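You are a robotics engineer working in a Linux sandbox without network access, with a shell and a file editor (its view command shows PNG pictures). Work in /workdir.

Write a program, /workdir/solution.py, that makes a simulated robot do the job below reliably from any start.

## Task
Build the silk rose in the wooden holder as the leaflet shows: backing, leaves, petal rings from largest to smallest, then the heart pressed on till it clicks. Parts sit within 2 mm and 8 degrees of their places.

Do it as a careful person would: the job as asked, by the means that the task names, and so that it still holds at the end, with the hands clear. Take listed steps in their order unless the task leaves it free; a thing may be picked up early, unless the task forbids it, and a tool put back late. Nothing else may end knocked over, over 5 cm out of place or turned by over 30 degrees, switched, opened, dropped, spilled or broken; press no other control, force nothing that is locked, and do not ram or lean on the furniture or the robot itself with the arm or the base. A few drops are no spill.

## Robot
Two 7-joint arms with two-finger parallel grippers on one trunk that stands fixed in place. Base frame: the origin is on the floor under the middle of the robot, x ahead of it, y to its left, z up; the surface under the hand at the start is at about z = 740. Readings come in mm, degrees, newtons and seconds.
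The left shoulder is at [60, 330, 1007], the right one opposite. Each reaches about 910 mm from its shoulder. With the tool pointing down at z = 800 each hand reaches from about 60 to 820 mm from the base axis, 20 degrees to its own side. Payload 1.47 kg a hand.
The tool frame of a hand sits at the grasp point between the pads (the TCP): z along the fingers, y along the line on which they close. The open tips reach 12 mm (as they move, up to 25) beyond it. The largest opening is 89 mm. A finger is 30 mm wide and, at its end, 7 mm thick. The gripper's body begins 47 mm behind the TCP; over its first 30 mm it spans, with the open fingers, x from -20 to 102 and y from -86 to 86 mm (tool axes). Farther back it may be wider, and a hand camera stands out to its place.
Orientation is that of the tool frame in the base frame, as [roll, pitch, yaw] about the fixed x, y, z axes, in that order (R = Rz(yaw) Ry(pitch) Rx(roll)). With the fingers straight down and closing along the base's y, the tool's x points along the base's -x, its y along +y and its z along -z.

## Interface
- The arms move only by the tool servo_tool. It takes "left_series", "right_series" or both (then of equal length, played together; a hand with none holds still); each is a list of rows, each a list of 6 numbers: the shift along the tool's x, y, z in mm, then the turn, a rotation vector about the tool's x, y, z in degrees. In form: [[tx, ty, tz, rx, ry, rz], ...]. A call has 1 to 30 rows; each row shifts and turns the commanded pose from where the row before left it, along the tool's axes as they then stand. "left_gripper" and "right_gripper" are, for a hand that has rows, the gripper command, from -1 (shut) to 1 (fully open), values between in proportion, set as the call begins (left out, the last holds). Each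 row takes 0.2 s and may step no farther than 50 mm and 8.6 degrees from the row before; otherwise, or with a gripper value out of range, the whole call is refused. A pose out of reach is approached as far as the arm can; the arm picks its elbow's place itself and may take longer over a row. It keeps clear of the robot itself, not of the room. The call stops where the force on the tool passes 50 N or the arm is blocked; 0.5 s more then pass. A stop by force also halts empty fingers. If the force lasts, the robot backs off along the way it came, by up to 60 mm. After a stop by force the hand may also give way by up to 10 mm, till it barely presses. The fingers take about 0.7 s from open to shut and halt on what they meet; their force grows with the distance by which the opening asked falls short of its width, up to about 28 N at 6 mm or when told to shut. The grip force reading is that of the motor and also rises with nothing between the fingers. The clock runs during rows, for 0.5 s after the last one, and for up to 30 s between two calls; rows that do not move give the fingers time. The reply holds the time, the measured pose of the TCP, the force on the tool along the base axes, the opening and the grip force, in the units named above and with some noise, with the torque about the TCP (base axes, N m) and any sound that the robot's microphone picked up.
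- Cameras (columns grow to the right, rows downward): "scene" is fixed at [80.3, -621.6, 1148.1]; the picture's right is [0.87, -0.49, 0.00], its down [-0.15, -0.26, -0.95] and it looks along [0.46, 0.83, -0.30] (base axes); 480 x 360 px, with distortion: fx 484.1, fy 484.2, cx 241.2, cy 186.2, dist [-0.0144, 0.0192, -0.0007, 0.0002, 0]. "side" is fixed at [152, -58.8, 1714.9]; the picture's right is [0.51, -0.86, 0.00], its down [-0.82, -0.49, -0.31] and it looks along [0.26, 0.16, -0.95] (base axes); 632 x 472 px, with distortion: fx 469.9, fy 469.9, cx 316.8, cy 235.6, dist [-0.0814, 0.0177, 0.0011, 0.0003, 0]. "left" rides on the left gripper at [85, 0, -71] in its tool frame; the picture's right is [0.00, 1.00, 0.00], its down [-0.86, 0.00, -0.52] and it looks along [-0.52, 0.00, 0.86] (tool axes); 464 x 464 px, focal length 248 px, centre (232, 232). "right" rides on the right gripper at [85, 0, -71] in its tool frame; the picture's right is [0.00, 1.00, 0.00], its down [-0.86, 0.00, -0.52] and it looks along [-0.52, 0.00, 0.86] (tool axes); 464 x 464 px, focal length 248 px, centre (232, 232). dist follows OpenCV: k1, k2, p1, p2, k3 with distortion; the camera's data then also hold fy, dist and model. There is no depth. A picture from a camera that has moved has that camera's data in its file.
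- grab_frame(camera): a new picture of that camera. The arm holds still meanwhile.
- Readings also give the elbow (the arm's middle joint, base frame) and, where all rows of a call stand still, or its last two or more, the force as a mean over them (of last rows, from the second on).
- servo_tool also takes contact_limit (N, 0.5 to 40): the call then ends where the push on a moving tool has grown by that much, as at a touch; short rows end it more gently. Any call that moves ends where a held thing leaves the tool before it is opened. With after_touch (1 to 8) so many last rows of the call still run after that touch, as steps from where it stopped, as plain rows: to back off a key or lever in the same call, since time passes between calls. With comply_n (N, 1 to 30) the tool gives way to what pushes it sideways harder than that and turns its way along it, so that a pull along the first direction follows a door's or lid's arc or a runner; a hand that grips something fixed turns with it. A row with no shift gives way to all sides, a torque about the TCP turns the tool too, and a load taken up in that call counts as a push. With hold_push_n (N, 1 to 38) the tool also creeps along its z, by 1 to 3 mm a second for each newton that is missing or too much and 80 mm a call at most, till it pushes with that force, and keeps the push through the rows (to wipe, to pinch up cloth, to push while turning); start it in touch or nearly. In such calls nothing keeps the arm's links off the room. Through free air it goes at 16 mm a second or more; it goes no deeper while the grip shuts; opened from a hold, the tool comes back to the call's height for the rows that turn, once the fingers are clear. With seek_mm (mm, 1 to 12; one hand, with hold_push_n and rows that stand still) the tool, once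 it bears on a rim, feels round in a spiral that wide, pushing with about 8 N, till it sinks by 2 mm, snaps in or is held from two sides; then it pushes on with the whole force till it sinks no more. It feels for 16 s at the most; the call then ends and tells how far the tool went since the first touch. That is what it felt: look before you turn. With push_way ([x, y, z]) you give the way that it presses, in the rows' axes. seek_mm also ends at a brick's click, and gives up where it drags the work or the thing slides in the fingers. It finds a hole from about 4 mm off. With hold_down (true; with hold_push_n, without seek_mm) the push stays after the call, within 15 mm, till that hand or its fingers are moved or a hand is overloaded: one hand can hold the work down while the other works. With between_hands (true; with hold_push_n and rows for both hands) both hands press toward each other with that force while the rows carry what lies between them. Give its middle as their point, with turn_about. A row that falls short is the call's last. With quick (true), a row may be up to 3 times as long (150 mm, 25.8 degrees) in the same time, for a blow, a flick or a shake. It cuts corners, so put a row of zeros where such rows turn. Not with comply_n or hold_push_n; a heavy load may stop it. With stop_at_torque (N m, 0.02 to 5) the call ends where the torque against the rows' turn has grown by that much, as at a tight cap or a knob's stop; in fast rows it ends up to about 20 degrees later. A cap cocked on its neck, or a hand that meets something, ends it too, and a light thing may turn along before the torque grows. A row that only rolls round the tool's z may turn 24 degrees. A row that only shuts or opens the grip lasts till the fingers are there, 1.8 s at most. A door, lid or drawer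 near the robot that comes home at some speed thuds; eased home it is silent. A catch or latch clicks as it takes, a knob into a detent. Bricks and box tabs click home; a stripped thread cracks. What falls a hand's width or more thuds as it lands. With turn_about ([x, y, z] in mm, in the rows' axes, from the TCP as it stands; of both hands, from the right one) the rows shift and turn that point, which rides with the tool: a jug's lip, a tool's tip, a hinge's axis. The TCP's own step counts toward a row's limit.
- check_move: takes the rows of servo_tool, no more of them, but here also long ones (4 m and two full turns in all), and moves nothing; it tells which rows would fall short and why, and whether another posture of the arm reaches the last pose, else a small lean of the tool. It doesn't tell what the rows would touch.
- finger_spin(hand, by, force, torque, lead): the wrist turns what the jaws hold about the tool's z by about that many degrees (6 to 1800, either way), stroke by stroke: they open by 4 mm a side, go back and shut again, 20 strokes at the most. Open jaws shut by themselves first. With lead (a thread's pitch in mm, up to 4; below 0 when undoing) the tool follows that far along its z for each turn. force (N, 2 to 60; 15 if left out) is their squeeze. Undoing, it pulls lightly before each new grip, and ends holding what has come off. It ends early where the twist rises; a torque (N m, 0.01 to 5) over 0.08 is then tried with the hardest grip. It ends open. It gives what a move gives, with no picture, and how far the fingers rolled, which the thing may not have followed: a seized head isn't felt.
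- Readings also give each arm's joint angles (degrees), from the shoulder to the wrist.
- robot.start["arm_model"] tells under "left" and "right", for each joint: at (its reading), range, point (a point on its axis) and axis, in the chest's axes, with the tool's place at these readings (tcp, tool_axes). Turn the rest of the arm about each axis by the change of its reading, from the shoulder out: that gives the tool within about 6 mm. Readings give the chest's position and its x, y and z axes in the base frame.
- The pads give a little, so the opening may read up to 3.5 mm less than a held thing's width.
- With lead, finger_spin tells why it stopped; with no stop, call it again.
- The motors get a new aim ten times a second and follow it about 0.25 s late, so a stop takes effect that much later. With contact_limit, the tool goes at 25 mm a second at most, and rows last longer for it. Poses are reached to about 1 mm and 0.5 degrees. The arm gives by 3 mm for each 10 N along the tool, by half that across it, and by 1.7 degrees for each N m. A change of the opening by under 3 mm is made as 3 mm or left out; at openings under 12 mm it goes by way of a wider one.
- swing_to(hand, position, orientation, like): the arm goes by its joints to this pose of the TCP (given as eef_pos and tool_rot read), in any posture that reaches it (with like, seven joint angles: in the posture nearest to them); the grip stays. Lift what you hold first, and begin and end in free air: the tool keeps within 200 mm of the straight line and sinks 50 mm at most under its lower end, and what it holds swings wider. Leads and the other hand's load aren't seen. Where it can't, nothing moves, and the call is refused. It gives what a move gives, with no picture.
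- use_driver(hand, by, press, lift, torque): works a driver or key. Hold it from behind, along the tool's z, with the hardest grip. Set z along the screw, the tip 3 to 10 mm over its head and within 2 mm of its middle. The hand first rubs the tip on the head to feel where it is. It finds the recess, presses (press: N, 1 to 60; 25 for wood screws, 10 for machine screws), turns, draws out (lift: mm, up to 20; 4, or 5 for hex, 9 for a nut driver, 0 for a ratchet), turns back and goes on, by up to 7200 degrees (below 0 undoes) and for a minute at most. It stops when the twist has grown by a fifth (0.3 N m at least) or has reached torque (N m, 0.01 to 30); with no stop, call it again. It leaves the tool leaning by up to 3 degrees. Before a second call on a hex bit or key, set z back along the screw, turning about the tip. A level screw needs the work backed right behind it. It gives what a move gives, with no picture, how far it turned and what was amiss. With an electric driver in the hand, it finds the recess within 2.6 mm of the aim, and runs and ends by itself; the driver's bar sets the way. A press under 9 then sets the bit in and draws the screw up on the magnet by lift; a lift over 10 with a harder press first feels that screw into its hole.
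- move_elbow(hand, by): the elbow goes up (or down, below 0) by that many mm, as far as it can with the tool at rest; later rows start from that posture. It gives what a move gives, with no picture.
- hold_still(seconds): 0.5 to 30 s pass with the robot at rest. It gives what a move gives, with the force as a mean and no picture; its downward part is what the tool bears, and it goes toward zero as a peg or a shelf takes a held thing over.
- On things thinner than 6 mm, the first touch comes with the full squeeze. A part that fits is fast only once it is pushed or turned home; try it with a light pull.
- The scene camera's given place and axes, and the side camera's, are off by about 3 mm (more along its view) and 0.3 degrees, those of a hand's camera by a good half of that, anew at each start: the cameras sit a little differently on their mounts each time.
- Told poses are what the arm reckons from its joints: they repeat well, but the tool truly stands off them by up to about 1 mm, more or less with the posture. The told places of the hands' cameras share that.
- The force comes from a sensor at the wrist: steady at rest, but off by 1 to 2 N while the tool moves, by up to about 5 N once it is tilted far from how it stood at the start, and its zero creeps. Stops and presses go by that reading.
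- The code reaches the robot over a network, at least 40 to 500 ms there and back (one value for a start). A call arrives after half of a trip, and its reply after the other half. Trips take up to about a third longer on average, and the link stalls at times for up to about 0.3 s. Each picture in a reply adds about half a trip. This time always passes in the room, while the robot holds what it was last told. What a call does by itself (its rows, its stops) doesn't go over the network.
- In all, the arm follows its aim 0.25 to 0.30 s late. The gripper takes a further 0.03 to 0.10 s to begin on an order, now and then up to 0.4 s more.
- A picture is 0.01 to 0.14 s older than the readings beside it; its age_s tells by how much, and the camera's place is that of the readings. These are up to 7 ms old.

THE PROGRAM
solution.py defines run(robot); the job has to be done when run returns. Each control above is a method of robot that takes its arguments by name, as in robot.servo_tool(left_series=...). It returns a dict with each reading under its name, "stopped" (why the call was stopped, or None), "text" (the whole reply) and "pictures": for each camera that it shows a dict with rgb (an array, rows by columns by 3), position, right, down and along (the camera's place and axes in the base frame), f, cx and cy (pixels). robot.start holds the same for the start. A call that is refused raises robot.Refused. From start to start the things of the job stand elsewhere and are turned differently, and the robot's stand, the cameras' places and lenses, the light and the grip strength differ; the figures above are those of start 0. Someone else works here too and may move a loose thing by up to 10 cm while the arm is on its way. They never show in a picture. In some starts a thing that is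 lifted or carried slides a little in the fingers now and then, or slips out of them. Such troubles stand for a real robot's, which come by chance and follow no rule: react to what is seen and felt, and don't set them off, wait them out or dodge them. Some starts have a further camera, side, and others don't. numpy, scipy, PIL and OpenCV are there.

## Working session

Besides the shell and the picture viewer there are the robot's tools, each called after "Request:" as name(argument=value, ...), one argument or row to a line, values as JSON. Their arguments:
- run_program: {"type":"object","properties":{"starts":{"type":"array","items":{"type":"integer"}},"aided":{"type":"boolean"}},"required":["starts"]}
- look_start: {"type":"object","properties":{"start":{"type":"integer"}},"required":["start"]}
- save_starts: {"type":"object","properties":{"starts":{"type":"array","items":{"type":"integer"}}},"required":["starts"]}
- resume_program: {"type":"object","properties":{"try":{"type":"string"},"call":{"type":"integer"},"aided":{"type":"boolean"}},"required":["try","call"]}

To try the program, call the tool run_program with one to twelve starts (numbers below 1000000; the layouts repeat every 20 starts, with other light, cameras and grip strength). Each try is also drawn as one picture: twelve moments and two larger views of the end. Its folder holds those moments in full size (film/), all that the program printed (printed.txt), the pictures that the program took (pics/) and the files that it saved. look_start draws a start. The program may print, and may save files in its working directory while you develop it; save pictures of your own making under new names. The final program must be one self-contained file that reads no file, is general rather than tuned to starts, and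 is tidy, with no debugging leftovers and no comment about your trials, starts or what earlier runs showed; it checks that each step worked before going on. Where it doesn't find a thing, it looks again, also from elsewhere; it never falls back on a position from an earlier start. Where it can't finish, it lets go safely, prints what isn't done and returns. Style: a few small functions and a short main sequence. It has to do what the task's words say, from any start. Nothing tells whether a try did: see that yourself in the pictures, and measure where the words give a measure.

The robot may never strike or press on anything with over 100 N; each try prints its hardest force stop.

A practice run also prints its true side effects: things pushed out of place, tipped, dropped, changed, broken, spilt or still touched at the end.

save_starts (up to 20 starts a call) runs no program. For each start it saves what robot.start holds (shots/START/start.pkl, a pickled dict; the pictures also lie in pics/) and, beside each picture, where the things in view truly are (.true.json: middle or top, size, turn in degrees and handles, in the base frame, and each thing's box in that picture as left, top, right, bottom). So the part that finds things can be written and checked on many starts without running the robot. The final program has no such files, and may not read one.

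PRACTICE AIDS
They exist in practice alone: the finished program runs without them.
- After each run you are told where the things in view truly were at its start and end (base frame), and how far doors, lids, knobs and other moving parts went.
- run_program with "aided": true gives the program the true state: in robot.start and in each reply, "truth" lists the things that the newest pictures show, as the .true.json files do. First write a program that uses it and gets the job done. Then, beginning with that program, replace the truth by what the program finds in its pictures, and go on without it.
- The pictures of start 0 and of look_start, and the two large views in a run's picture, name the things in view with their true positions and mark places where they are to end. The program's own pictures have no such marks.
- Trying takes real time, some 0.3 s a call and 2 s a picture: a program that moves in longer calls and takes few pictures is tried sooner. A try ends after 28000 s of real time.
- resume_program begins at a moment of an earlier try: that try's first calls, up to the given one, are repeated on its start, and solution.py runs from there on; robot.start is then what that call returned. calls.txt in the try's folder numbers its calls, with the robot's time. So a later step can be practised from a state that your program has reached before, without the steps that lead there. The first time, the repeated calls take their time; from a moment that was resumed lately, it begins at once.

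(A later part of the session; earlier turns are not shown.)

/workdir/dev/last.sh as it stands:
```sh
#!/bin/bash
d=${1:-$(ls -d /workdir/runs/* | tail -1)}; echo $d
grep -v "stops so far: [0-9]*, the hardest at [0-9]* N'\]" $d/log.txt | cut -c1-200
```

```bash
cd /workdir && cat src/a_shapes.py src/b_vision.py
```

```text
"""Builds the silk rose in its wooden holder.

Things are located by fitting the outlines of their known shapes to the hand cameras'
pictures. Poses are 4 x 4 matrices; units are mm, degrees and newtons.
"""
from dataclasses import dataclass, replace
from itertools import chain, product

import cv2
import numpy as np
from numpy.linalg import inv, norm
from scipy.interpolate import CubicSpline
from scipy.spatial import cKDTree
from scipy.spatial.transform import Rotation

TABLE = 740.0
TRAVEL = TABLE + 135                    # at this height of the TCP a load clears the rose
REACH = 675.0                           # from a shoulder, with the fingers down
WOOD = np.array([160.0, 137.0, 100.0])  # pictures are balanced to give the table this colour
CAMERA = np.array([85.0, 0.0, -71.0])   # in the tool frame
WIDE = 89.0                             # largest opening
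GRAIN = 0.6                             # spacing of a shape's points
RECESS = 25.0                           # floor of the holder's recess, over the table
POST = 39.5                             # tip of the post, over the backing's underside


class Retry(Exception):
    """A step did not work out."""


# ---------------------------------------------------------------- geometry

def shift(x=0.0, y=0.0, z=0.0):
    pose = np.eye(4)
    pose[:3, 3] = x, y, z
    return pose


def turn(x=0.0, y=0.0, z=0.0):
    pose = np.eye(4)
    pose[:3, :3] = Rotation.from_rotvec([x, y, z], degrees=True).as_matrix()
    return pose


def rotvec(pose):
    return Rotation.from_matrix(pose[:3, :3]).as_rotvec(degrees=True)


def apply(pose, points):
    return np.asarray(points) @ pose[:3, :3].T + pose[:3, 3]


def placed(pose, position):
    """The same orientation at another position."""
    return shift(*(position - pose[:3, 3])) @ pose


def tilt(pose):
    return np.degrees(np.arccos(np.clip(pose[2, 2], -1, 1)))


def bearing(vector):
    return np.degrees(np.arctan2(vector[1], vector[0]))


def pointing(heading, lean=0.0):
    """Fingers down and camera facing the heading; lean tips the fingers toward the heading."""
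    return turn(z=heading) @ turn(y=180 - lean)


# ---------------------------------------------------------------- the kit

def span(a, b, length):
    return np.linspace(a, b, int(length / GRAIN) + 2)


def polar(r, angle, z):
    return np.stack(np.broadcast_arrays(r * np.cos(angle), r * np.sin(angle), z), -1)


def lathe(*profile):
    """Points on the surface of revolution through the (radius, height) corners."""
    corners = np.array(profile, float)
    return np.vstack([polar(r, span(0, 2 * np.pi, 2 * np.pi * r), z)
                      for a, b in zip(corners, corners[1:]) for r, z in span(a, b, norm(b - a))])


def round_hub(blade, fold):
    blades = [apply(turn(z=360 * k / fold), blade) for k in range(fold)]
    return np.vstack(blades + [lathe((0, 0), (6.4, 0), (6.4, 2.5))])


def petals(fold, radii, heights, rounding):
    """A cup of petals from its profile; rounding shortens and curls a petal toward its sides."""
    profile = CubicSpline([0, 0.35, 0.6, 0.8, 1], np.c_[[6, *radii], [1.5, *heights]])
    rows = []
    for t in span(0, 1, radii[-1] + heights[-1]):
        u = span(-1, 1, 8 * profile(t)[0] / fold)
        s = t * (1 - rounding[0] * u ** 2 - rounding[1] * u ** 4)
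        r, z = profile(s).T
        rows.append(polar(r * (1 - rounding[2] * u ** 2 * s), u * np.pi / fold, z))
    return round_hub(np.vstack(rows), fold)


def leaves():
    width = CubicSpline([0, 0.15, 0.4, 0.7, 1], [2.0, 9.6, 14.8, 11.8, 0.5])
    height = CubicSpline([0, 0.33, 0.66, 1], [1.5, 10.4, 15.0, 13.5])
    return round_hub([(7 + 57 * t, y, height(t) - 0.44 * abs(y))
                      for t in span(0, 1, 62) for y in span(-width(t), width(t), 2.2 * width(t))], 3)


@dataclass(eq=False)
class Part:
    """A thing's frame lies in the middle of its underside, with x along a petal or leaf."""
    name: str
    colour: str
    points: np.ndarray
    seat: float = 0.0   # height of its place over the floor of the recess
    grip: float = 0.0   # how far over its underside the fingertips end
    fold: int = 1       # number of petals or leaves
    phase: float = 0.0  # their bearing in the leaflet, from the holder's back

    @property
    def radius(self):
        return norm(self.points[:, :2], axis=1).max()

    @property
    def middle(self):
        return np.array([0, 0, self.points[:, 2].max() / 2])


def ring(name, seat, grip, fold, phase, *shape):
    return Part(name + " petal ring", "red", petals(fold, *shape), seat, grip, fold, phase)


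HOLDER = Part("holder", "brown", lathe((35.9, 0), (35.9, 2.7), (23.7, 9), (23.7, 28.8), (0, 28.8)))
BACKING = Part("backing", "red", lathe((0, 0), (15.8, 0), (15.8, 6.6), (0, 6.6)), 0, 20)
LEAVES = Part("leaf collar", "green", leaves(), 8, 1.5, 3, 180)
RINGS = [
    ring("largest", 11, 8, 5, -33, (22.4, 32.7, 38.6, 43.5), (3.2, 10.3, 14.5, 17.9), (0.25, 0.01, 0.05)),
    ring("large", 14, 11, 5, 26, (21.8, 27.6, 29.7, 37.2), (5.1, 10.8, 16.9, 21.1), (0.11, 0.15, -0.10)),
    ring("medium", 17, 14, 5, 11, (21.8, 25.6, 26.8, 31.5), (7.6, 15.0, 19.5, 23.7), (0.02, 0.25, -0.05)),
    ring("smallish", 20, 17, 4, -38, (19.2, 20.9, 22.0, 26.6), (9.7, 15.5, 20.6, 26.0), (0.07, 0.15, -0.07)),
    ring("small", 23, 18, 4, 20, (14.0, 16.9, 18.2, 21.4), (7.4, 14.4, 20.4, 26.8), (0.10, 0.04, 0.03)),
    ring("smallest", 26, 18, 3, 18, (6.7, 12.4, 13.0, 16.0), (1.4, 12.0, 19.5, 25.3), (0.05, 0.13, -0.12)),
]
HEART = Part("heart", "red", lathe((0, 0), (5.9, 0), (6.1, 4.5), (7.7, 9), (8.4, 14), (8.3, 20), (6.9, 29.5),
                                   (0, 29.5)), 31, 20)
KIT = [BACKING, LEAVES, *RINGS, HEART]
STEM = lathe((2.2, 6.6), (2.2, POST))


def solid(part):
    """All points of a part; the backing's brass post is no part of its red outline."""
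    return np.vstack([part.points, STEM]) if part is BACKING else part.points


def together(poses):
    """All points of several parts, given the pose of each."""
    return np.vstack([np.zeros((0, 3))] + [apply(pose, solid(part)) for part, pose in poses.items()])


# ---------------------------------------------------------------- seeing

@dataclass
class View:
    rgb: np.ndarray
    camera: np.ndarray  # pose whose axes are the picture's right, down and along
    f: float
    centre: np.ndarray

    def project(self, points):
        local = apply(inv(self.camera), points)
        return self.centre + self.f * local[..., :2] / np.maximum(local[..., 2:], 1)

    def on_level(self, pixels, z):
        flat = (np.atleast_2d(pixels) - self.centre) / self.f
        rays = np.c_[flat, np.ones(len(flat))] @ self.camera[:3, :3].T
        return self.camera[:3, 3] + rays * (z - self.camera[2, 3]) / np.minimum(rays[:, 2:], -0.05)

    def shows(self, pixels, margin=3):
        return ((pixels > margin) & (pixels < np.array(self.rgb.shape[1::-1]) - 1 - margin)).all(-1)

    def sample(self, pixels):
        return cv2.remap(self.rgb, pixels.astype(np.float32), None, cv2.INTER_LINEAR)

    def without(self, points):
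        """The view with a known shape blacked out, so that what touches it stands alone."""
        pixels, mask = self.project(points), np.zeros(self.rgb.shape, np.uint8)
        cols, rows = np.round(pixels[self.shows(pixels, 0)]).astype(int).T
        mask[rows, cols] = 1
        return replace(self, rgb=self.rgb * (cv2.dilate(mask, np.ones((7, 7))) == 0))


def coloured(rgb, colour):
    r, g, b = np.moveaxis(rgb, -1, 0)
    red, yellow = (r - g) / (r + g + 10), (g - b) / (g + b + 10)
    return {"red": red > 0.3,
            "green": (red < -0.03) & (yellow > 0.1),
            "brown": (red > 0.06) & (red < 0.27) & (g > 20) & (g < 88) & (yellow < red + 0.03),
            "wood": (red > 0.02) & (red < 0.14) & (yellow > 0.09) & (yellow < 0.25) & (g > 60),
            "grey": (abs(red) < 0.1) & (yellow < 0.08) & (g > 60),
            "black": (np.maximum(r, g) < 45) & (abs(red) < 0.13) & (yellow < 0.13)}[colour]


def outline(view, points):
    """The points on a shape's outline in the picture, and the outline's outward normals there."""
    pixels = view.project(points)
    shown = view.shows(pixels, -10)
    if shown.mean() < 0.3:
        return points[:0], pixels[:0]
    points, pixels = points[shown], pixels[shown] - pixels[shown].min(0) + 8
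    cols, rows = np.round(pixels).astype(int).T
    mask = np.zeros((rows.max() + 9, cols.max() + 9), np.uint8)
    mask[rows, cols] = 1
    mask = cv2.morphologyEx(mask, cv2.MORPH_CLOSE, np.ones((3, 3)))
    border = np.vstack(cv2.findContours(mask, cv2.RETR_EXTERNAL, cv2.CHAIN_APPROX_NONE)[0])[:, 0]
    slope = np.stack(np.gradient(cv2.GaussianBlur(mask.astype(float), (0, 0), 1.8))[::-1], -1)
    normals = -slope[border[:, 1], border[:, 0]]
    normals /= norm(normals, axis=1, keepdims=True) + 1e-9
    outer = np.flatnonzero(cv2.erode(mask, np.ones((3, 3)))[rows, cols] == 0)
    return points[outer[cKDTree(pixels[outer]).query(border + 2.5 * normals)[1]]], normals


def edges(view, part, pose, reach):
    """Looks across the part's outline for its edge in the picture.

    Gives the outline's points that have one, their normals, the edge's distance in pixels,
    and the number of points that should have had one.
    """
    points, normals = outline(view, apply(pose, part.points))
    if not len(points):
        return points, normals, np.zeros(0), 0
    steps = np.arange(-reach - 2.5, reach + 2.6, 0.5)
    pixels = view.project(points)[:, None] + steps[:, None] * normals[:, None]
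    strips = view.sample(pixels)
    light = strips[..., 0 if part.colour == "green" else 1]
    rise = (light[:, 7:-3] - light[:, 3:-7]) * coloured(strips[:, :-10], part.colour)
    best = np.argmax(rise / (1 + abs(steps[5:-5]) / reach), axis=1)
    ramp = np.take_along_axis(light, best[:, None] + np.arange(11), 1)
    inside, outside = ramp[:, :2].mean(1, keepdims=True), ramp[:, -2:].mean(1, keepdims=True)
    gaps = steps[best] - 0.25 + 0.5 * np.clip((outside - ramp) / np.maximum(outside - inside, 1), 0, 1).sum(1)
    shown = view.shows(pixels, 0).all(1)
    found = shown & (rise[np.arange(len(best)), best] > 12) & (outside > 1.3 * inside + 20)[:, 0]
    hidden = coloured(strips[:, -1], "black") | coloured(strips[:, -1], "brown") & (part is not HOLDER)
    return points[found], normals[found], gaps[found], np.sum(found | shown & ~hidden)


def pull(view, points, normals):
    """Pixels that each point moves along its normal for a millimetre along each base axis."""
    return np.stack([((view.project(points + axis) - view.project(points)) * normals).sum(1)
                     for axis in np.eye(3)], 1)


def match(views, part, pose):
    """The share of the part's visible outline that lies on an edge of its colour."""
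    seen = [edges(view, part, pose, 2) for view in views]
    return sum(np.exp(-(s[2] / 1.5) ** 2).sum() for s in seen) / (sum(s[3] for s in seen) + 10)


def vacated(view, part, pose):
    """Whether the table shows where the part should be."""
    rgb = view.sample(view.project(apply(pose, part.points[::15])) + [[(0, slack)] for slack in (-3, 0, 3)])
    return coloured(rgb, part.colour).any(0).mean() < 0.1 + 2 * coloured(rgb, "wood").all(0).mean()


def fit(views, part, pose, freedom, reaches=(10, 8, 6, 4, 3, 2, 2)):
    """Moves the pose till its outline lies on the edges; freedom: likely shift and turn per base axis."""
    stiffness, total = 20 / np.square(freedom), np.zeros(6)
    for reach in reaches:
        pivot = apply(pose, part.middle)
        lhs, rhs = np.diag(stiffness), -stiffness * total
        for view in views:
            points, normals, gaps, _ = edges(view, part, pose, reach)
            slope = pull(view, points, normals)
            slope = np.c_[slope, np.radians(np.cross(points - pivot, slope))]
            weighted = slope.T / (1 + (2 * gaps / reach) ** 2)
            lhs, rhs = lhs + weighted @ slope, rhs + weighted @ gaps
        step = np.linalg.solve(lhs, rhs)
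        pose, total = shift(*(pivot + step[:3])) @ turn(*step[3:]) @ shift(*-pivot) @ pose, total + step
    return pose


def patches(view, colour):
    """Middle and breadth of each patch of that colour that has table around it."""
    mask = cv2.morphologyEx(coloured(view.rgb, colour).astype(np.uint8), cv2.MORPH_OPEN, np.ones((3, 3)))
    count, labels = cv2.connectedComponents(cv2.dilate(mask, np.ones((15, 15) if colour == "green" else (1, 1))))
    wood = coloured(view.rgb, "wood")
    for label in range(1, count):
        patch = (labels == label) * mask
        if patch.sum() > 60 and wood[cv2.dilate(patch, np.ones((11, 11))) > patch].mean() > 0.2:
            spots = view.on_level(np.argwhere(patch)[:, ::-1], TABLE + 12)
            yield spots.mean(0), 4 * np.sqrt(np.linalg.eigvalsh(np.cov(spots[:, :2].T))[0])


def resting(part, spot, orientation):
    """The pose in which the part, turned that way, touches the table with its middle over the spot."""
    x, y = spot[:2] - apply(orientation, part.middle)[:2]
    return shift(x, y, TABLE - apply(orientation, part.points)[:, 2].min()) @ orientation


def ways_to_lie(part, fallen):
    """Orientations to try: those in which the part is laid out, or those that it may have after a fall."""
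    spins = [turn(z=z / part.fold) for z in range(0, 360, 90 if part.fold > 1 else 360)]
    tipped = [turn(z=z) @ turn(y={HEART: 90, BACKING: 112}.get(part, 70)) @ spin
              for z in range(0, 360, 45) for spin in spins[::2]]
    if part is HEART:
        return [turn(y=180)] if fallen else spins + tipped
    if not fallen:
        return spins
    return spins + (tipped if part.radius < 30 else []) + [turn(y=180) @ spin for spin in spins if part is not BACKING]


def best_pose(views, part, spot, fallen):
    """The score and the pose of the part on the table near the spot; a fall counts as less likely."""
    views = [view for view in views if view.shows(view.project(spot), -20)]
    freedom = (30, 30, 2, 10, 10, 60) if fallen else (30, 30, 1, 1, 1, 60)
    poses = [fit(views, part, resting(part, spot, way), freedom) for way in ways_to_lie(part, fallen)]
    pose = fit(views, part, max(poses, key=lambda pose: match(views, part, pose)), freedom, (6, 4, 3, 2, 2))
    return match(views, part, pose) - 0.1 * fallen, pose


def occupied(spot, found):
    return any(norm((spot - apply(pose, part.middle))[:2]) < 20 for part, pose in found.items())


def assign(guesses, least):
    """Gives each part its best guess that no better guess stands in the way of."""
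    found = {}
    for part, score, pose in sorted(guesses, key=lambda guess: -guess[1]):
        if score > least and part not in found and not occupied(apply(pose, part.middle), found):
            found[part] = pose
            SCORES[part] = score  # DEV
    return found


def identify(views, parts, hints=()):
    """The poses of those of the parts that the views show on the table; a hint is one more patch to try."""
    guesses = []
    for fallen in (False, True):
        sure = assign(guesses, 0.7)
        rest = [part for part in parts if part not in sure and not (fallen and part is HOLDER)]
        views = [view.without(together(sure)) for view in views]
        seen = [*hints] + [(colour, *patch) for colour in {part.colour for part in rest}
                           for view in views for patch in patches(view, colour)]
        for part in rest:
            tried, narrowest = [], part.radius * (0.4 if fallen else 1.3)
            for colour, spot, breadth in seen:
                likely = colour == part.colour and narrowest < breadth < 2.4 * part.radius + 8
                if likely and not occupied(spot, sure) and all(norm(spot - other) > 10 for other in tried):
                    tried.append(spot)
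                    guesses.append((part, *best_pose(views, part, spot, fallen)))
                    LOG("guess", fallen, part.name, round(guesses[-1][1], 2), PS(guesses[-1][2]), level=2)  # DEV
    return assign(guesses, 0.5)


def seen_as(views, grid, *colours):
    """For a grid of points, the number of views that show one of the colours there."""
    return sum(coloured(view.sample(view.project(grid)), colour) * 1 for view in views for colour in colours)


def table_grid(frame, xs, ys):
    return apply(frame, np.stack(np.meshgrid(xs, ys, 0.0, indexing="ij"), -1)[:, :, 0])


def square_to_tabs(views, holder):
    """The holder's pose with y along its two metal tabs."""
    poses = [shift(*holder[:2, 3], TABLE) @ turn(z=angle) for angle in np.arange(-90, 90, 0.5)]
    tabs = [table_grid(pose @ shift(z=1.5), np.arange(-10, 11), np.r_[-53:-37, 38:54]) for pose in poses]
    return poses[np.argmax([np.sum(seen_as(views, grid, "grey") - seen_as(views, grid, "wood")) for grid in tabs])]


def find_leaflet(views, holder):
    """Points on the leaflet, which leans back by 30 degrees from its lower edge behind the holder."""
    grid = table_grid(holder, np.arange(70, 230, 2), np.arange(-450, 450, 2))
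    paper = cv2.morphologyEx((seen_as(views, grid, "grey") > 0).astype(np.uint8), cv2.MORPH_OPEN, np.ones((3, 3)))
    count, labels, stats, _ = cv2.connectedComponentsWithStats(paper)
    if count < 2:
        return np.zeros((0, 3))
    sheet = labels == 1 + np.argmax(stats[1:, cv2.CC_STAT_AREA])
    columns = np.flatnonzero(sheet.any(0))
    edge = grid[sheet.argmax(0)[columns], columns]
    line = [0, np.median(edge[:, 0])]
    for slack in (20, 10, 6):
        inliers = edge[abs(edge[:, 0] - np.polyval(line, edge[:, 1])) < slack]
        line = np.polyfit(inliers[:, 1], inliers[:, 0], 1)
    ys = np.linspace(inliers[:, 1].min(), inliers[:, 1].max(), 40)
    return np.array([(np.polyval(line, y) + 0.5 * up, y, TABLE + 0.87 * up) for up in range(0, 310, 10) for y in ys])


def table_spots(views, holder):
    """Places beside and in front of the holder that lie well inside the table top."""
    grid = table_grid(holder, np.arange(-300, 130, 5), np.arange(-450, 450, 5))
    top = (seen_as(views, grid, "wood", "red", "green") > 0) | (norm(grid - holder[:3, 3], axis=-1) < 70)
    top = cv2.morphologyEx(top.astype(np.uint8), cv2.MORPH_CLOSE, np.ones((3, 3)))
    inside = cv2.erode(top, np.ones((27, 27)), borderValue=0)
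    return grid[::4, ::4][inside[::4, ::4] > 0]


def find_post(view, tip):
    """The brass post, seen from above near where its tip should be."""
    pixels = np.round(view.project(tip)) + np.stack(np.meshgrid(range(-13, 14), range(-13, 14)), -1)
    r, g, b = np.moveaxis(view.sample(pixels), -1, 0)
    brass = np.clip((g - b - 5) / 10, 0, 1) * (r > g)
    LOG("  post area %.0f" % brass.sum())  # DEV
    if brass.sum() < 12:
        raise Retry("the post is not to be seen")
    return view.on_level(np.average(pixels, axis=(0, 1), weights=brass), tip[2] - 4)[0]


def find_rim(view, part, seat):
    """How far the topmost part is turned from its seat, going by its rim as seen from above."""
    def shade(points, outward):
        rgb = view.sample(view.project(points + outward * (points - seat[:3, 3]) * (1, 1, 0) / part.radius) + nudges)
        return rgb[..., 0] if part in RINGS[1:] else 4.0 * coloured(rgb, part.colour)

    rim = apply(inv(seat), outline(view, apply(seat, part.points))[0])
    nudges = np.stack(np.meshgrid(range(-3, 4), range(-3, 4)), -1).reshape(-1, 1, 2)
    contrasts = {}
    for angle in range(-180 // part.fold, 180 // part.fold) if part.fold > 1 else [0]:
        inside, outside = (shade(apply(seat @ turn(z=angle), rim), outward) for outward in (-1, 1))
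        contrasts[angle] = np.clip((inside - outside) / (inside + outside + 10), -0.3, 0.3).mean(1).max()
    LOG("  rim %.3f" % max(contrasts.values()), max(contrasts, key=contrasts.get)); SCORES["rim"] = max(contrasts.values())  # DEV
    if max(contrasts.values()) < 0.045:
        raise Retry(f"the {part.name} is not seen in its place")
    return max(contrasts, key=contrasts.get)
```

```bash
cd /workdir && diff dev/src_v1/c_hand.py src/c_hand.py; diff dev/src_v1/d_bench.py src/d_bench.py; diff dev/src_v1/e_steps.py src/e_steps.py; diff dev/src_v1/b_vision.py src/b_vision.py; ls runs | tail -20
```

```text
91a92,96
>     def back_off(self):
>         """Draws the fingers back along their length, if they are down among the things."""
>         if self.pose[2, 3] < TRAVEL - 10:
>             self.move(self.pose @ shift(z=-40), step=15)
> 
39,40c39,45
<     width = min(np.ptp(between) + 1, WIDE)
<     return Grip(tool @ shift(y=(between.min() + between.max()) / 2, z=-fingertips(width)), width)
---
>     low, high = (between.min(), between.max()) if len(between) else (-WIDE, WIDE)
>     width = min(high - low + 1, WIDE)
>     return Grip(tool @ shift(y=(low + high) / 2, z=-fingertips(width)), width)
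> 
> 
> def each_leaf(pose):
>     return [pose @ turn(z=120 * k) for k in range(3)]
44,46c49,55
<     if tilt(pose) > 30:
<         middle = shift(*apply(pose, part.middle)[:2])
<         tools = [middle @ pointing(bearing(pose[:, 2]) + angle) for angle in range(0, 360, 90 if part is HEART else 180)]
---
>     def tips(frame, x):  # an upturned ring can only be held by its rim, right at the table
>         point = apply(frame, (x, 0, part.grip))
>         return point if tilt(pose) < 90 else np.r_[point[:2], TABLE - 2]
> 
>     if 30 < tilt(pose) < 150:
>         middle, step = shift(*apply(pose, part.middle)[:2]), 90 if part is HEART else 180
>         tools = [middle @ pointing(bearing(pose[:, 2]) + angle) for angle in range(0, 360, step)]
50,51c59
<         frames = [pose @ turn(z=120 * k) for k in range(3)]
<         return [grip_at(part, pose, pointing(bearing(leaf[:, 0])), apply(leaf, (32, 0, part.grip))) for leaf in frames]
---
>         return [grip_at(part, pose, pointing(bearing(leaf[:, 0])), tips(leaf, 32)) for leaf in each_leaf(pose)]
53c61
<     return [grip_at(part, pose, pointing(bearing(pose[:, 0]) + angle), apply(pose, (0, 0, part.grip)))
---
>     return [grip_at(part, pose, pointing(bearing(pose[:, 0]) + angle), tips(pose, 0))
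58,60c66,77
<     """Slanting grips on a lying part that keep the pads off the table before and after a quarter turn."""
<     waist, grips = apply(pose, (0, 0, 0 if part is BACKING else min(part.grip, 17.5))), []
<     for heading in [bearing(pose[:, 2])] if tilt(pose) < 165 else range(0, 360, 30):
---
>     """Grips on a fallen part that keep the pads off the table before and after a quarter turn."""
>     waist = apply(pose, (0, 0, 0 if part is BACKING else min(part.grip, 17.5)))
>     if part is LEAVES:
>         holds = [(apply(leaf, (30, 0, 5)), bearing(leaf[:, 0])) for leaf in each_leaf(pose)]
>     elif tilt(pose) < 150:
>         holds = [(waist, bearing(pose[:, 2]))]
>     elif part is HEART:
>         holds = [(waist, heading) for heading in range(0, 360, 30)]
>     else:
>         return grips_from_above(part, pose)
>     grips = []
>     for waist, heading in holds:
66a84,95
> def grips_all_round(part, pose):
>     """Grips from any side and at any slant, good enough to move a part by."""
>     def at(spot, tool):
>         return grip_at(part, pose, tool, np.r_[spot[:2] + 6 * tool[:2, 2], TABLE + 2 + 15 * abs(tool[2, 0])])
> 
>     if part is LEAVES:  # too flat for a slant
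>         return [at(apply(leaf, (x, 0, 0)), pointing(bearing(leaf[:, 0]) + angle))
>                 for leaf in each_leaf(pose) for x in (26, 42) for angle in (0, 180)]
>     return [at(apply(pose, part.middle), pointing(heading, lean))
>             for lean in (0, -20, 20, 35, -40, -55) for heading in range(0, 360, 15)]
> 
> 
85a115,117
>     def other(self, hand):
>         return self.hands[hand is self.hands[0]]
> 
122c154
<         self.park(self.hands[hand is self.hands[0]])
---
>         self.park(self.other(hand))
173,174c205,206
<     def ranked(self, hand, part, grips, built=None):
<         """The grips that the hand reaches, the roomiest and handiest first."""
---
>     def ranked(self, hand, part, grips, least=-np.inf, built=None):
>         """The grips that the hand reaches and that have that much room, the roomiest and handiest first."""
177c209,210
<         return sorted(grips, key=lambda g: abs(abs(hand.heading(g.tool)) - 110) / 50 + g.width / 4 - min(g.room, 12))
---
>         return sorted((g for g in grips if g.room > least),
>                       key=lambda g: abs(abs(hand.heading(g.tool)) - 110) / 50 + g.width / 4 - min(g.room, 12))
66,73c66,70
< def take(bench, hand, part, grips):
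<     """Takes the part with the best of the grips and lifts it off the table."""
<     pose, grips = bench.loose[part], bench.ranked(hand, part, grips)
<     if not grips or grips[0].room < -2:
<         raise Retry(f"there is no room to grip the {part.name}")
<     grip = grips[0]
<     bench.travel(hand, placed(grip.tool, (*grip.tool[:2, 3], TRAVEL)), opening=grip.opening)
<     hand.settle(shift(z=25) @ grip.tool, within=0.8)
---
> def take(bench, hand, part, grip):
>     """Takes the part with that grip and lifts it off the table."""
>     pose = bench.loose[part]
>     bench.travel(hand, grip.tool @ shift(z=-70), opening=grip.opening)
>     hand.settle(grip.tool @ shift(z=-25), within=0.8)
75c72
<     if hand.move(grip.tool, step=5, contact_limit=4) and (hand.pose - grip.tool)[2, 3] > 3:
---
>     if hand.move(grip.tool, step=5, contact_limit=4) and (inv(hand.pose) @ grip.tool)[2, 3] > 3:
93c90,91
<         return overhead.query(load[:, :2])[0].min() > 5 and room(Grip(tool, hand.opening), fixed) > 0
---
>         return (overhead.query(load[:, :2])[0].min() > 5
>                 and all(room(Grip(shift(z=z) @ tool, hand.opening), fixed) > 0 for z in (0, 20, 40)))
107c105
<     """Opens the fingers a little and draws them straight up."""
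---
>     """Opens the fingers a little and draws them back."""
110c108
<     hand.move(shift(z=30) @ hand.pose, step=15)
---
>     hand.back_off()
144a143,153
> def move_aside(bench, hand, part):
>     """Moves a part to open table, if need be with the other hand or a slanting grip."""
>     pose = bench.loose[part]
>     for least, kind, hand in product((2, 0, -3, -6), (grips_from_above, grips_all_round), (hand, bench.other(hand))):
>         for grip in bench.ranked(hand, part, kind(part, pose), least):
>             LOG("  aside", kind.__name__, "lean %.0f" % (180 - tilt(grip.tool)))  # DEV
>             take(bench, hand, part, grip)
>             return lay_down(bench, hand, pose[:3, 3], [hand.pose])
>     raise Retry(f"there is no room to grip the {part.name}")
> 
> 
150,151c159
<     grips = bench.ranked(hand, part, grips_from_above(part, pose), KIT)
<     if gap < 12 or gap < 60 and grips and grips[0].room < 8:
---
>     if gap < 12 or gap < 60 and not bench.ranked(hand, part, grips_from_above(part, pose), 8, KIT):
154,155c162
<         take(bench, hand, part, grips_from_above(part, bench.loose[part]))
<         lay_down(bench, hand, pose[:3, 3], [hand.pose])
---
>         move_aside(bench, hand, part)
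158,165c165,169
< def stand_up(bench, hand, part):
<     """Stands a lying part on its foot; where the arm can't get at it so, lays it more handily."""
<     pose = bench.loose[part]
<     grips = [grip for grip in bench.ranked(hand, part, grips_to_right(part, pose)) if grip.room > 7]
<     take(bench, hand, part, grips or grips_from_above(part, pose))
<     lean = min(range(-58, 39), key=lambda lean: tilt(pointing(0, lean) @ hand.load.pose)) if grips else 0
<     ways = [pointing(hand.sign * heading, lean) for heading in ((110, 60, 160) if grips else (130, 80, 180, 40, 230))]
<     lay_down(bench, hand, pose[:3, 3], ways, None if grips else grips_to_right)
---
> def stand_up(bench, hand):
>     """Turns the load as near to upright as the table lets the hand lean, and sets it down."""
>     leans = range(-int(np.clip(42 + hand.load.part.radius, 58, 82)), 39)
>     lean = min(leans, key=lambda lean: tilt(pointing(0, lean) @ hand.load.pose))
>     lay_down(bench, hand, hand.pose[:3, 3], [pointing(hand.sign * heading, lean) for heading in (110, 60, 160)])
173,174c177,182
<         if tilt(bench.loose[part]) > 30:
<             stand_up(bench, hand, part)
---
>         pose = bench.loose[part]
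>         fallen = tilt(pose) > 30
>         righting = bench.ranked(hand, part, grips_to_right(part, pose), 7) if fallen else []
>         grips = righting or bench.ranked(hand, part, grips_from_above(part, pose), 2)
>         if not grips:
>             move_aside(bench, hand, part)
176,177c184,192
<         take(bench, hand, part, grips_from_above(part, bench.loose[part]))
<         if hand.distance(bench.holder[:3, 3]) < REACH:
---
>         take(bench, hand, part, grips[0])
>         if righting:
>             stand_up(bench, hand)
>         elif fallen:  # lay it so that the arm can get at it
>             ways = [pointing(hand.sign * heading) for heading in (130, 80, 180, 40, 230)]
>             lay_down(bench, hand, pose[:3, 3], ways, grips_to_right)
>         elif hand.distance(bench.centre) > REACH:  # pass it to the other hand
>             lay_down(bench, hand, apply(bench.holder, (-150, 0, 0)), [hand.pose])
>         else:
179d193
<         lay_down(bench, hand, apply(bench.holder, (-150, 0, 0)), [hand.pose])
291c305
<     hand.move(shift(z=30) @ hand.pose, step=10)
---
>     hand.back_off()
299,300c313,317
<         if hand.load and hand.opening > 2:
<             lay_down(bench, hand, hand.pose[:3, 3], [hand.pose])
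---
>         hand.back_off()
>         if hand.load:
>             hand.grip(0)
>             if hand.opening > 2:
>                 lay_down(bench, hand, hand.pose[:3, 3], [hand.pose])
308c325
<     for attempt in range(8):
---
>     for attempt in range(12):
103,104c103,104
<     rgb = view.sample(view.project(apply(pose, part.points[::15]))[None])
<     return coloured(rgb, part.colour).mean() < 0.1 + 2 * coloured(rgb, "wood").mean()
---
>     rgb = view.sample(view.project(apply(pose, part.points[::15])) + [[(0, slack)] for slack in (-3, 0, 3)])
>     return coloured(rgb, part.colour).any(0).mean() < 0.1 + 2 * coloured(rgb, "wood").all(0).mean()
030_start48
031_start54
032_start49
033_start49
034_start48
035_start54
036_start42
037_start54
038_start60
038_start61
038_start62
038_start63
038_start66
038_start67
038_start68
038_start69
038_start70
038_start72
038_start74
038_start77
```

```bash
cd /workdir && dev/last.sh runs/038_start61 | sed -n '/\[33[0-9]\]/,$p' | head -80; ls runs/038_start61 | head -50; cat runs/038_start61/printed.txt | tail -30
```

```text
[333] small petal ring [584.8 -86.4 739.5] yaw 42.2 tilt 0.1 0.90 moved 0 [([584.0, -86.0, 754.0], 23.0, 0, [740.0, 768.0])]
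[339]   grip right head -183 room 11 width 39.5 40.0
[342]   held [-0.3 -1.1  0.5] yaw -1.7 tilt 1.3 0.78 40.0 [482.4 -75.7 834. ] yaw 107.1 tilt 1.5 [([481.0, -76.0, 848.0], 89.0, 0, [834.0, 862.0])]
[342]   post area 55
[342]   aim [-0.5  0.7]
[345]   lowered [-0.1 -0.1  7.7] entry 16.5 [-0.5, 0.3, 0.9]
[346]     [([516.0, 0.0, 811.0], 91.0, 2, [796.0, 825.0])]
[352]     after [([517.0, 0.0, 802.0], 90.0, 0, [788.0, 816.0])]
[352]   post area 53
[352]   rim 0.284 2
[356] smallest petal ring [353.9 -74.8 740.6] yaw 58.3 tilt 0.1 0.85 moved 2 [([353.0, -75.0, 753.0], -53.0, 0, [740.0, 767.0])]
[362]   grip right head -92 room 49 width 31.5 31.6
[365]    ! ['heard: thud']
[366] DROP smallest petal ring [459.2, -62.1, 874.8] 0.0
[366] short [ 0.3  0.3 -0.2] yaw -0.1 tilt 0.0 [459.6 -62.1 875. ] -133.2058602964458 [7.8, 9.6, 26.8, 122.5, -5.7, 49.0, -8.6]
[366] RETRY mount the right hand did not arrive: dropped
[377] survey missing [] low 0.78 leaflet [ 656.3 -200.6  740.   651.4  215.6  740. ] 418
[382] smallest petal ring [356.9  62.  766. ] yaw 122.5 tilt 177.1 0.81 moved 2 [([355.0, 61.0, 753.0], -129.0, 179, [739.0, 767.0])]
[388]   grip left head 93 room 30 width 31.5 31.6
[389]    ! ['stops so far: 1, the hardest at 101 N', 'stopped in row 3 (left hand): the force on the tool passed its limit at 101 N (the readings are from after the']
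[389] short [-2.5  0.9  4.5] yaw 0.0 tilt 0.7 [357.2  60.  785.1] 92.30087265443586 [40.7, 6.3, 1.5, 143.5, 0.8, 29.1, -46.1]
[389] RETRY mount the left hand did not arrive: stopped in row 3 (left hand): the force on the tool passed its limit at 101 N (the readings are from after the stop); the commanded pose is now the meas
[401] survey missing [] low 0.78 leaflet [ 656.5 -202.7  740.   651.1  217.6  740. ] 418
[406] smallest petal ring [357.4  56.1 765.5] yaw 124.9 tilt 177.3 0.81 moved 2 [([355.0, 55.0, 753.0], -126.0, 179, [739.0, 767.0])]
[412]   grip left head 95 room 30 width 31.5 31.6
[415]   laid [384.5  62.  766.4] yaw 109.2 tilt 119.3 head 60 room 23 0.3
[421] smallest petal ring [393.7  85.2 746.1] yaw 99.2 tilt 59.4 0.68 moved 25 [([393.0, 97.0, 752.0], 139.0, 63, [726.0, 778.0])]
[427]   grip left head 86 room 45 width 32.6 32.0
[430]   laid [400.3 111.8 741.4] yaw 117.1 tilt 0.4 head 110 room 24 -0.9
[436] smallest petal ring [400.4 110.6 740.9] yaw 11.9 tilt 0.2 0.84 moved 1 [([399.0, 112.0, 753.0], 143.0, 0, [740.0, 767.0])]
[442]   grip left head 102 room 36 width 31.5 31.6
[445]   held [ 1.  -1.9 -0.8] yaw -2.4 tilt 0.9 0.80 31.6 [493.7  80.7 831.3] yaw 14.5 tilt 1.0 [([492.0, 83.0, 844.0], 147.0, 0, [831.0, 857.0])]
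[445]   post area 49
[445]   aim [ 0.5 -0.7]
[450]   lowered [-0.2 -0.7  5.2] entry 13.5 [-1.3, -0.1, -0.1]
[451]     [([516.0, 1.0, 810.0], 150.0, 3, [795.0, 824.0])]
[457]     after [([516.0, 1.0, 805.0], 150.0, 0, [791.0, 818.0])]
[457]   post area 48
[457]   rim 0.286 3
[461] heart [535.7 113.7 748.7] yaw 25.5 tilt 90.1 0.89 moved 1 [([520.0, 106.0, 750.0], -70.0, 92, [737.0, 763.0])]
[468]   grip left head 117 room 12 width 30.5 32.0
[471]   laid [549.5 118.2 749.1] yaw 85.5 tilt 89.9 head 40 room 21 0.7
[477] heart [552.  116.5 748.9] yaw 119.2 tilt 89.9 0.87 moved 3 [([540.0, 129.0, 750.0], -149.0, 92, [737.0, 763.0])]
[485]   grip left head 129 room 40 width 17.7 19.6
[489] DROP heart [567.6, 150.7, 795.6] 0.0
[489] short [ 0.2 -0.1  1.7] yaw -0.1 tilt 21.1 [567.6 151.  793.9] 109.99999999999997 [49.3, 36.1, -30.5, 101.3, 8.4, 56.2, -53.1]
[489] RETRY mount the left hand did not arrive: dropped
[504] survey missing [] low 0.84 leaflet [ 656.2 -202.7  740.   651.5  215.6  740. ] 418
[512] heart [494.2 224.1 748.9] yaw 125.9 tilt 90.0 0.72 moved 1 [([505.0, 215.0, 750.0], -127.0, 92, [738.0, 762.0])]
[518]   grip left head 144 room 21 width 17.7 19.2
[521]   laid [521.8 209.5 741.7] yaw -69.8 tilt 0.1 head 110 room 76 1.7
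[527] heart [522.6 209.9 740. ] yaw -0.3 tilt 0.2 0.85 moved 1 [([521.0, 211.0, 756.0], -150.0, 0, [740.0, 772.0])]
[533]   grip left head 120 room 49 width 17.5 19.6
[536]   held [ 1.2 -0.  -0.4] yaw -0.2 tilt 1.1 0.71 19.6 [477.5  74.  830.2] yaw -1.0 tilt 1.3 [([475.0, 75.0, 846.0], -151.0, 0, [830.0, 862.0])]
[536]   post area 46
[536]   aim [0.9 0.5]
[542]   lowered [ 0.7 -0.9  1.3] entry 8.5 [-1.0, -0.6, 1.6]
[543]     [([517.0, 1.0, 813.0], -151.0, 1, [797.0, 830.0])]
[560] pressed 8 [ 0.1 -0.5  0.3] [ 0.7 -0.7 -1. ]
[562] DONE True
calls.txt
film
film.png
log.txt
pics
printed.txt
solution.py
state_0.pkl
state_10.pkl
state_120.pkl
state_145.pkl
state_169.pkl
state_20.pkl
state_244.pkl
state_300.pkl
state_31.pkl
state_328.pkl
state_352.pkl
state_457.pkl
state_47.pkl
state_561.pkl
mount: the backing has moved
mount: the left hand did not arrive: dropped
mount: the left hand did not arrive: dropped
mount: the right hand did not arrive: dropped
mount: the right hand did not arrive: dropped
mount: the left hand did not arrive: stopped in row 3 (left hand): the force on the tool passed its limit at 101 N (the readings are from after the stop); the commanded pose is now the measured one
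mount: the left hand did not arrive: dropped
```

```bash
cd /workdir && dev/last.sh runs/038_start70 | sed -n '/\[28[0-9]\]/,$p' | head -60
```

```text
[280]     [([416.0, -52.0, 787.0], -19.0, 1, [776.0, 797.0])]
[286]     after [([417.0, -51.0, 786.0], -19.0, 0, [776.0, 795.0])]
[286]   post area 48
[286]   rim 0.214 0
[290] large petal ring [277.3 -18.8 739.7] yaw 46.0 tilt 0.4 0.91 moved 1 [([277.0, -19.0, 752.0], 146.0, 0, [740.0, 763.0])]
[296]   grip right head -80 room 14 width 72.3 72.3
[299]    ! ['heard: thud']
[300] DROP large petal ring [384.7, -119.8, 868.6] 0.0
[300] short [-10.6  19.   -6.4] yaw 2.3 tilt 0.0 [ 401.9 -133.1  875. ] -100.70275616958384 [32.3, -7.3, 0.6, 142.6, 0.2, 44.7, -48.9]
[300] RETRY mount the right hand did not arrive: dropped
[312] survey missing ['smallest petal ring'] low 0.63 leaflet [ 557.1 -268.8  740.   554.4  151.2  740. ] 418
[322] survey missing ['smallest petal ring'] low 0.69 leaflet [ 555.8 -274.8  740.   552.8  153.2  740. ] 418
[332] survey missing ['smallest petal ring'] low 0.68 leaflet [ 555.8 -274.8  740.   552.8  153.2  740. ] 418
[336] large petal ring [293.7 -91.8 761. ] yaw 121.7 tilt 179.4 0.82 moved 0 [([293.0, -92.0, 751.0], 22.0, 179, [739.0, 764.0])]
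[342]    ! ['stops so far: 1, the hardest at 50 N', 'stopped in row 1 (right hand): the force on the tool passed its limit at 50 N (the readings are from after the']
[342]   grip right head -112 room 13 width 72.3 64.8
[343]    ! ['stops so far: 1, the hardest at 50 N', 'stopped in row 3 (right hand): the held thing left the tool; the commanded pose is now the measured one']
[343] short [1.8 1.  1.3] yaw 0.5 tilt 0.4 [299.1 -89.2 786. ] -112.20733046842173 [32.0, -3.8, 13.7, 156.5, 1.5, 26.6, -23.9]
[343] RETRY mount the right hand did not arrive: stopped in row 3 (right hand): the held thing left the tool; the commanded pose is now the measured one
[344]    ! ['stops so far: 1, the hardest at 50 N', 'stopped in row 3 (right hand): the held thing left the tool; the commanded pose is now the measured one']
[355] survey missing ['smallest petal ring'] low 0.65 leaflet [ 556.9 -266.8  740.   554.2  151.2  740. ] 418
[365] survey missing ['smallest petal ring'] low 0.70 leaflet [ 555.8 -272.8  740.   552.7  151.2  740. ] 418
[375] survey missing ['smallest petal ring'] low 0.69 leaflet [ 555.8 -272.8  740.   552.7  151.2  740. ] 418
[379] large petal ring [300.2 -91.  760.8] yaw 124.2 tilt 179.7 0.81 moved 0 [([299.0, -91.0, 751.0], 24.0, 179, [739.0, 764.0])]
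[385]    ! ['stops so far: 2, the hardest at 50 N', 'stopped in row 1 (right hand): the force on the tool passed its limit at 50 N (the readings are from after the']
[385]   grip right head -110 room 16 width 72.3 72.0
[388]   laid [ 381.1 -267.7  778.9] yaw -158.3 tilt 101.2 head -60 room 30 -0.9
[394] RETRY mount the large petal ring is no longer where it was
[404] survey missing ['smallest petal ring'] low 0.64 leaflet [ 557.2 -266.8  740.   554.5  149.2  740. ] 418
[414] survey missing [] low 0.55 leaflet [ 555.7 -272.8  740.   552.7  151.2  740. ] 418
[418] large petal ring [300.6 -90.2 760.9] yaw 126.1 tilt 179.7 0.81 moved 0 [([300.0, -90.0, 751.0], 26.0, 179, [739.0, 764.0])]
[425]   grip right head -108 room 12 width 72.3 66.0
[426]    ! ['stops so far: 3, the hardest at 50 N', 'stopped in row 3 (right hand): the force on the tool passed its limit at 50 N (the readings are from after the']
[426] short [ -0.5   0.1 -13.4] yaw -0.1 tilt 0.4 [307.6 -86.8 784.7] -107.90733061357366 [30.9, 1.2, 13.6, 155.1, -2.4, 22.7, -25.3]
[426] RETRY mount the right hand did not arrive: stopped in row 3 (right hand): the force on the tool passed its limit at 50 N (the readings are from after the stop); the commanded pose is now the mea
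[427]    ! ['stops so far: 3, the hardest at 50 N', 'stopped in row 3 (right hand): the held thing left the tool; the commanded pose is now the measured one']
[438] survey missing ['smallest petal ring'] low 0.65 leaflet [ 557.2 -266.8  740.   554.6  151.2  740. ] 418
[448] survey missing [] low 0.59 leaflet [ 555.8 -272.8  740.   552.8  151.2  740. ] 418
[452] large petal ring [308.9 -87.7 760.7] yaw 130.2 tilt 179.8 0.80 moved 0 [([308.0, -88.0, 751.0], 30.0, 179, [739.0, 764.0])]
[458]   grip right head -140 room 6 width 72.3 69.3
[460]    ! ['stops so far: 3, the hardest at 50 N', 'stopped in row 4 (right hand): the held thing left the tool; the commanded pose is now the measured one']
[460] short [  46.  -101.1   26.5] yaw -9.6 tilt 0.1 [277.6  23.3 775.9] -130.0 [28.7, -4.2, 16.4, 153.1, 2.4, 31.2, 2.6]
[460] RETRY mount the right hand did not arrive: stopped in row 4 (right hand): the held thing left the tool; the commanded pose is now the measured one
[473] survey missing ['smallest petal ring'] low 0.66 leaflet [ 557.  -266.8  740.   554.4  151.2  740. ] 418
[483] survey missing ['smallest petal ring'] low 0.70 leaflet [ 555.5 -272.8  740.   552.7  151.2  740. ] 418
[493] survey missing ['smallest petal ring'] low 0.69 leaflet [ 555.5 -272.8  740.   552.7  151.2  740. ] 418
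[497] large petal ring [309.  -89.5 761.1] yaw -156.3 tilt 179.8 0.80 moved 0 [([308.0, -90.0, 751.0], 32.0, 179, [739.0, 764.0])]
[503]   grip right head -138 room 6 width 72.3 66.9
[504]    ! ['stops so far: 3, the hardest at 50 N', 'stopped in row 3 (right hand): the held thing left the tool; the commanded pose is now the measured one']
[504] short [ 1.9 -0.7  0.3] yaw 0.0 tilt 0.7 [311.3 -84.  783.9] -137.89511312028395 [29.2, -1.0, 15.3, 154.2, -0.2, 26.1, 2.5]
[504] RETRY mount the right hand did not arrive: stopped in row 3 (right hand): the held thing left the tool; the commanded pose is now the measured one
[517] survey missing ['smallest petal ring'] low 0.65 leaflet [ 557.1 -266.8  740.   554.5  151.2  740. ] 418
[527] survey missing ['smallest petal ring'] low 0.70 leaflet [ 555.5 -272.8  740.   552.6  151.2  740. ] 418
[537] survey missing ['smallest petal ring'] low 0.68 leaflet [ 555.5 -272.8  740.   552.6  151.2  740. ] 418
[541] large petal ring [308.6 -90.1 761.2] yaw 135.9 tilt 179.6 0.81 moved 0 [([308.0, -90.0, 751.0], 36.0, 179, [739.0, 764.0])]
[547]   grip right head -134 room 9 width 72.3 66.0
[548]    ! ['stops so far: 4, the hardest at 50 N', 'stopped in row 3 (right hand): the force on the tool passed its limit at 50 N (the readings are from after the']
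[548] short [-0.5 -1.4 -7.7] yaw -0.2 tilt 0.2 [310.6 -84.8 784.8] -134.0 [29.9, 0.7, 14.0, 153.9, 0.0, 24.9, -1.9]
[548] RETRY mount the right hand did not arrive: stopped in row 3 (right hand): the force on the tool passed its limit at 50 N (the readings are from after the stop); the commanded pose is now the mea
[549]    ! ['stops so far: 4, the hardest at 50 N', 'stopped in row 3 (right hand): the held thing left the tool; the commanded pose is now the measured one']
```

```bash
cd /workdir; for s in 60 66; do dev/last.sh runs/038_start$s | grep -n -B4 -m2 "out of reach"; ls runs/038_start$s | grep state | tr '\n' ' '; done
```

```text
150-[536]   grip left head 107 room 8 width 30.5 31.9
151-[539]   laid [448.7   0.4 749. ] yaw -44.2 tilt 89.7 head 40 room 16 0.7
152-[545] heart [448.5   2.1 749.1] yaw 126.4 tilt 90.0 0.90 moved 2 [([460.0, -10.0, 750.0], 29.0, 92, [738.0, 763.0])]
153-[546] short [22.7  0.1 39.6] yaw 0.3 tilt 4.5 [493.3 -51.4 828.4] 129.9488486128524 [42.7, 64.6, 1.6, 31.7, -5.3, 114.0, -6.8]
154:[546] RETRY mount the left hand did not arrive: out of reach
155-[556] survey missing [] low 0.89 leaflet [ 636.5 -111.4  740.   648.   308.7  740. ] 407
156-[561] heart [448.6   2.1 749.1] yaw 132.3 tilt 90.1 0.89 moved 1 [([460.0, -10.0, 750.0], 29.0, 92, [738.0, 763.0])]
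157-[562] short [25.5 -0.3 39. ] yaw 0.2 tilt 3.6 [493.2 -51.4 828.4] 129.81117603211447 [44.8, 69.8, -7.9, 22.2, 2.3, 119.2, -9.5]
158:[562] RETRY mount the left hand did not arrive: out of reach
state_0.pkl state_113.pkl state_163.pkl state_189.pkl state_19.pkl state_285.pkl state_30.pkl state_315.pkl state_366.pkl state_424.pkl state_526.pkl state_57.pkl state_729.pkl state_9.pkl 125-[440]   grip right head -205 room 10 width 17.8 19.6
126-[443]   laid [352.9   5.1 749.4] yaw 59.6 tilt 90.2 head -80 room 24 0.9
127-[450] heart [350.9   6.3 749. ] yaw 147.3 tilt 90.0 0.89 moved 2 [([354.0, -11.0, 750.0], -156.0, 92, [738.0, 763.0])]
128-[451] short [23.1  0.2 33.6] yaw 0.0 tilt 0.2 [363.7 -62.2 828.4] 100.57780548516155 [59.3, 38.5, -1.2, 79.4, -11.5, 95.2, -19.0]
129:[451] RETRY mount the left hand did not arrive: out of reach
130-[465] survey missing [] low 0.87 leaflet [ 548.  -116.9  740.   546.9  305.3  740. ] 418
131-[470] heart [350.9   6.3 748.9] yaw 150.1 tilt 90.1 0.88 moved 2 [([354.0, -11.0, 750.0], -156.0, 92, [738.0, 763.0])]
132-[471] short [21.1  0.6 30.5] yaw 0.1 tilt 0.3 [363.9 -62.1 828.4] 100.72037129969101 [57.9, 38.7, 0.3, 79.6, -11.9, 94.9, -18.3]
133:[471] RETRY mount the left hand did not arrive: out of reach
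state_0.pkl state_118.pkl state_175.pkl state_19.pkl state_199.pkl state_232.pkl state_288.pkl state_312.pkl state_33.pkl state_339.pkl state_429.pkl state_64.pkl state_647.pkl state_9.pkl 
```

```bash
cd /workdir && sed -n '383,392p' runs/038_start61/calls.txt | cut -c1-600; ls runs/038_start61/pics | tail -70 | tr '\n' ' '; cat /tmp/body.py
```

```text
383 789.0 s servo_tool
384 790.1 s servo_tool
385 790.3 s grab_frame
386 792.6 s servo_tool
387 792.8 s grab_frame
388 794.9 s servo_tool
389 796.8 s servo_tool
390 798.1 s servo_tool
391 799.9 s servo_tool
392 803.8 s servo_tool
456_left.json 456_left.png 458_left.json 458_left.png 466_left.json 466_left.png 468_left.json 468_left.png 472_left.json 472_left.png 474_left.json 474_left.png 482_left.json 482_left.png 484_left.json 484_left.png 487_left.json 487_left.png 489_left.json 489_left.png 493_left.json 493_left.png 499_left.json 499_left.png 506_left.json 506_left.png 508_left.json 508_left.png 510_left.json 510_left.png 514_left.json 514_left.png 516_left.json 516_left.png 524_left.json 524_left.png 526_left.json 526_left.png 531_left.json 531_left.png 534_left.json 534_left.png 544_left.json 544_left.png 549_left.json 549_left.png 552_right.json 552_right.png 554_right.json 554_right.png 557_left.json 557_left.png 563_left.json 563_left.png 566_left.json 566_left.png 568_left.json 568_left.png 576_left.json 576_left.png 578_left.json 578_left.png 581_left.json 581_left.png 583_left.json 583_left.png 587_left.json 587_left.png 595_left.json 595_left.png part = [p for p in KIT if p not in bench.built][0]
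free_hands(bench); bench.survey()
LOG("RESULT", persist(mount, bench, part))
```

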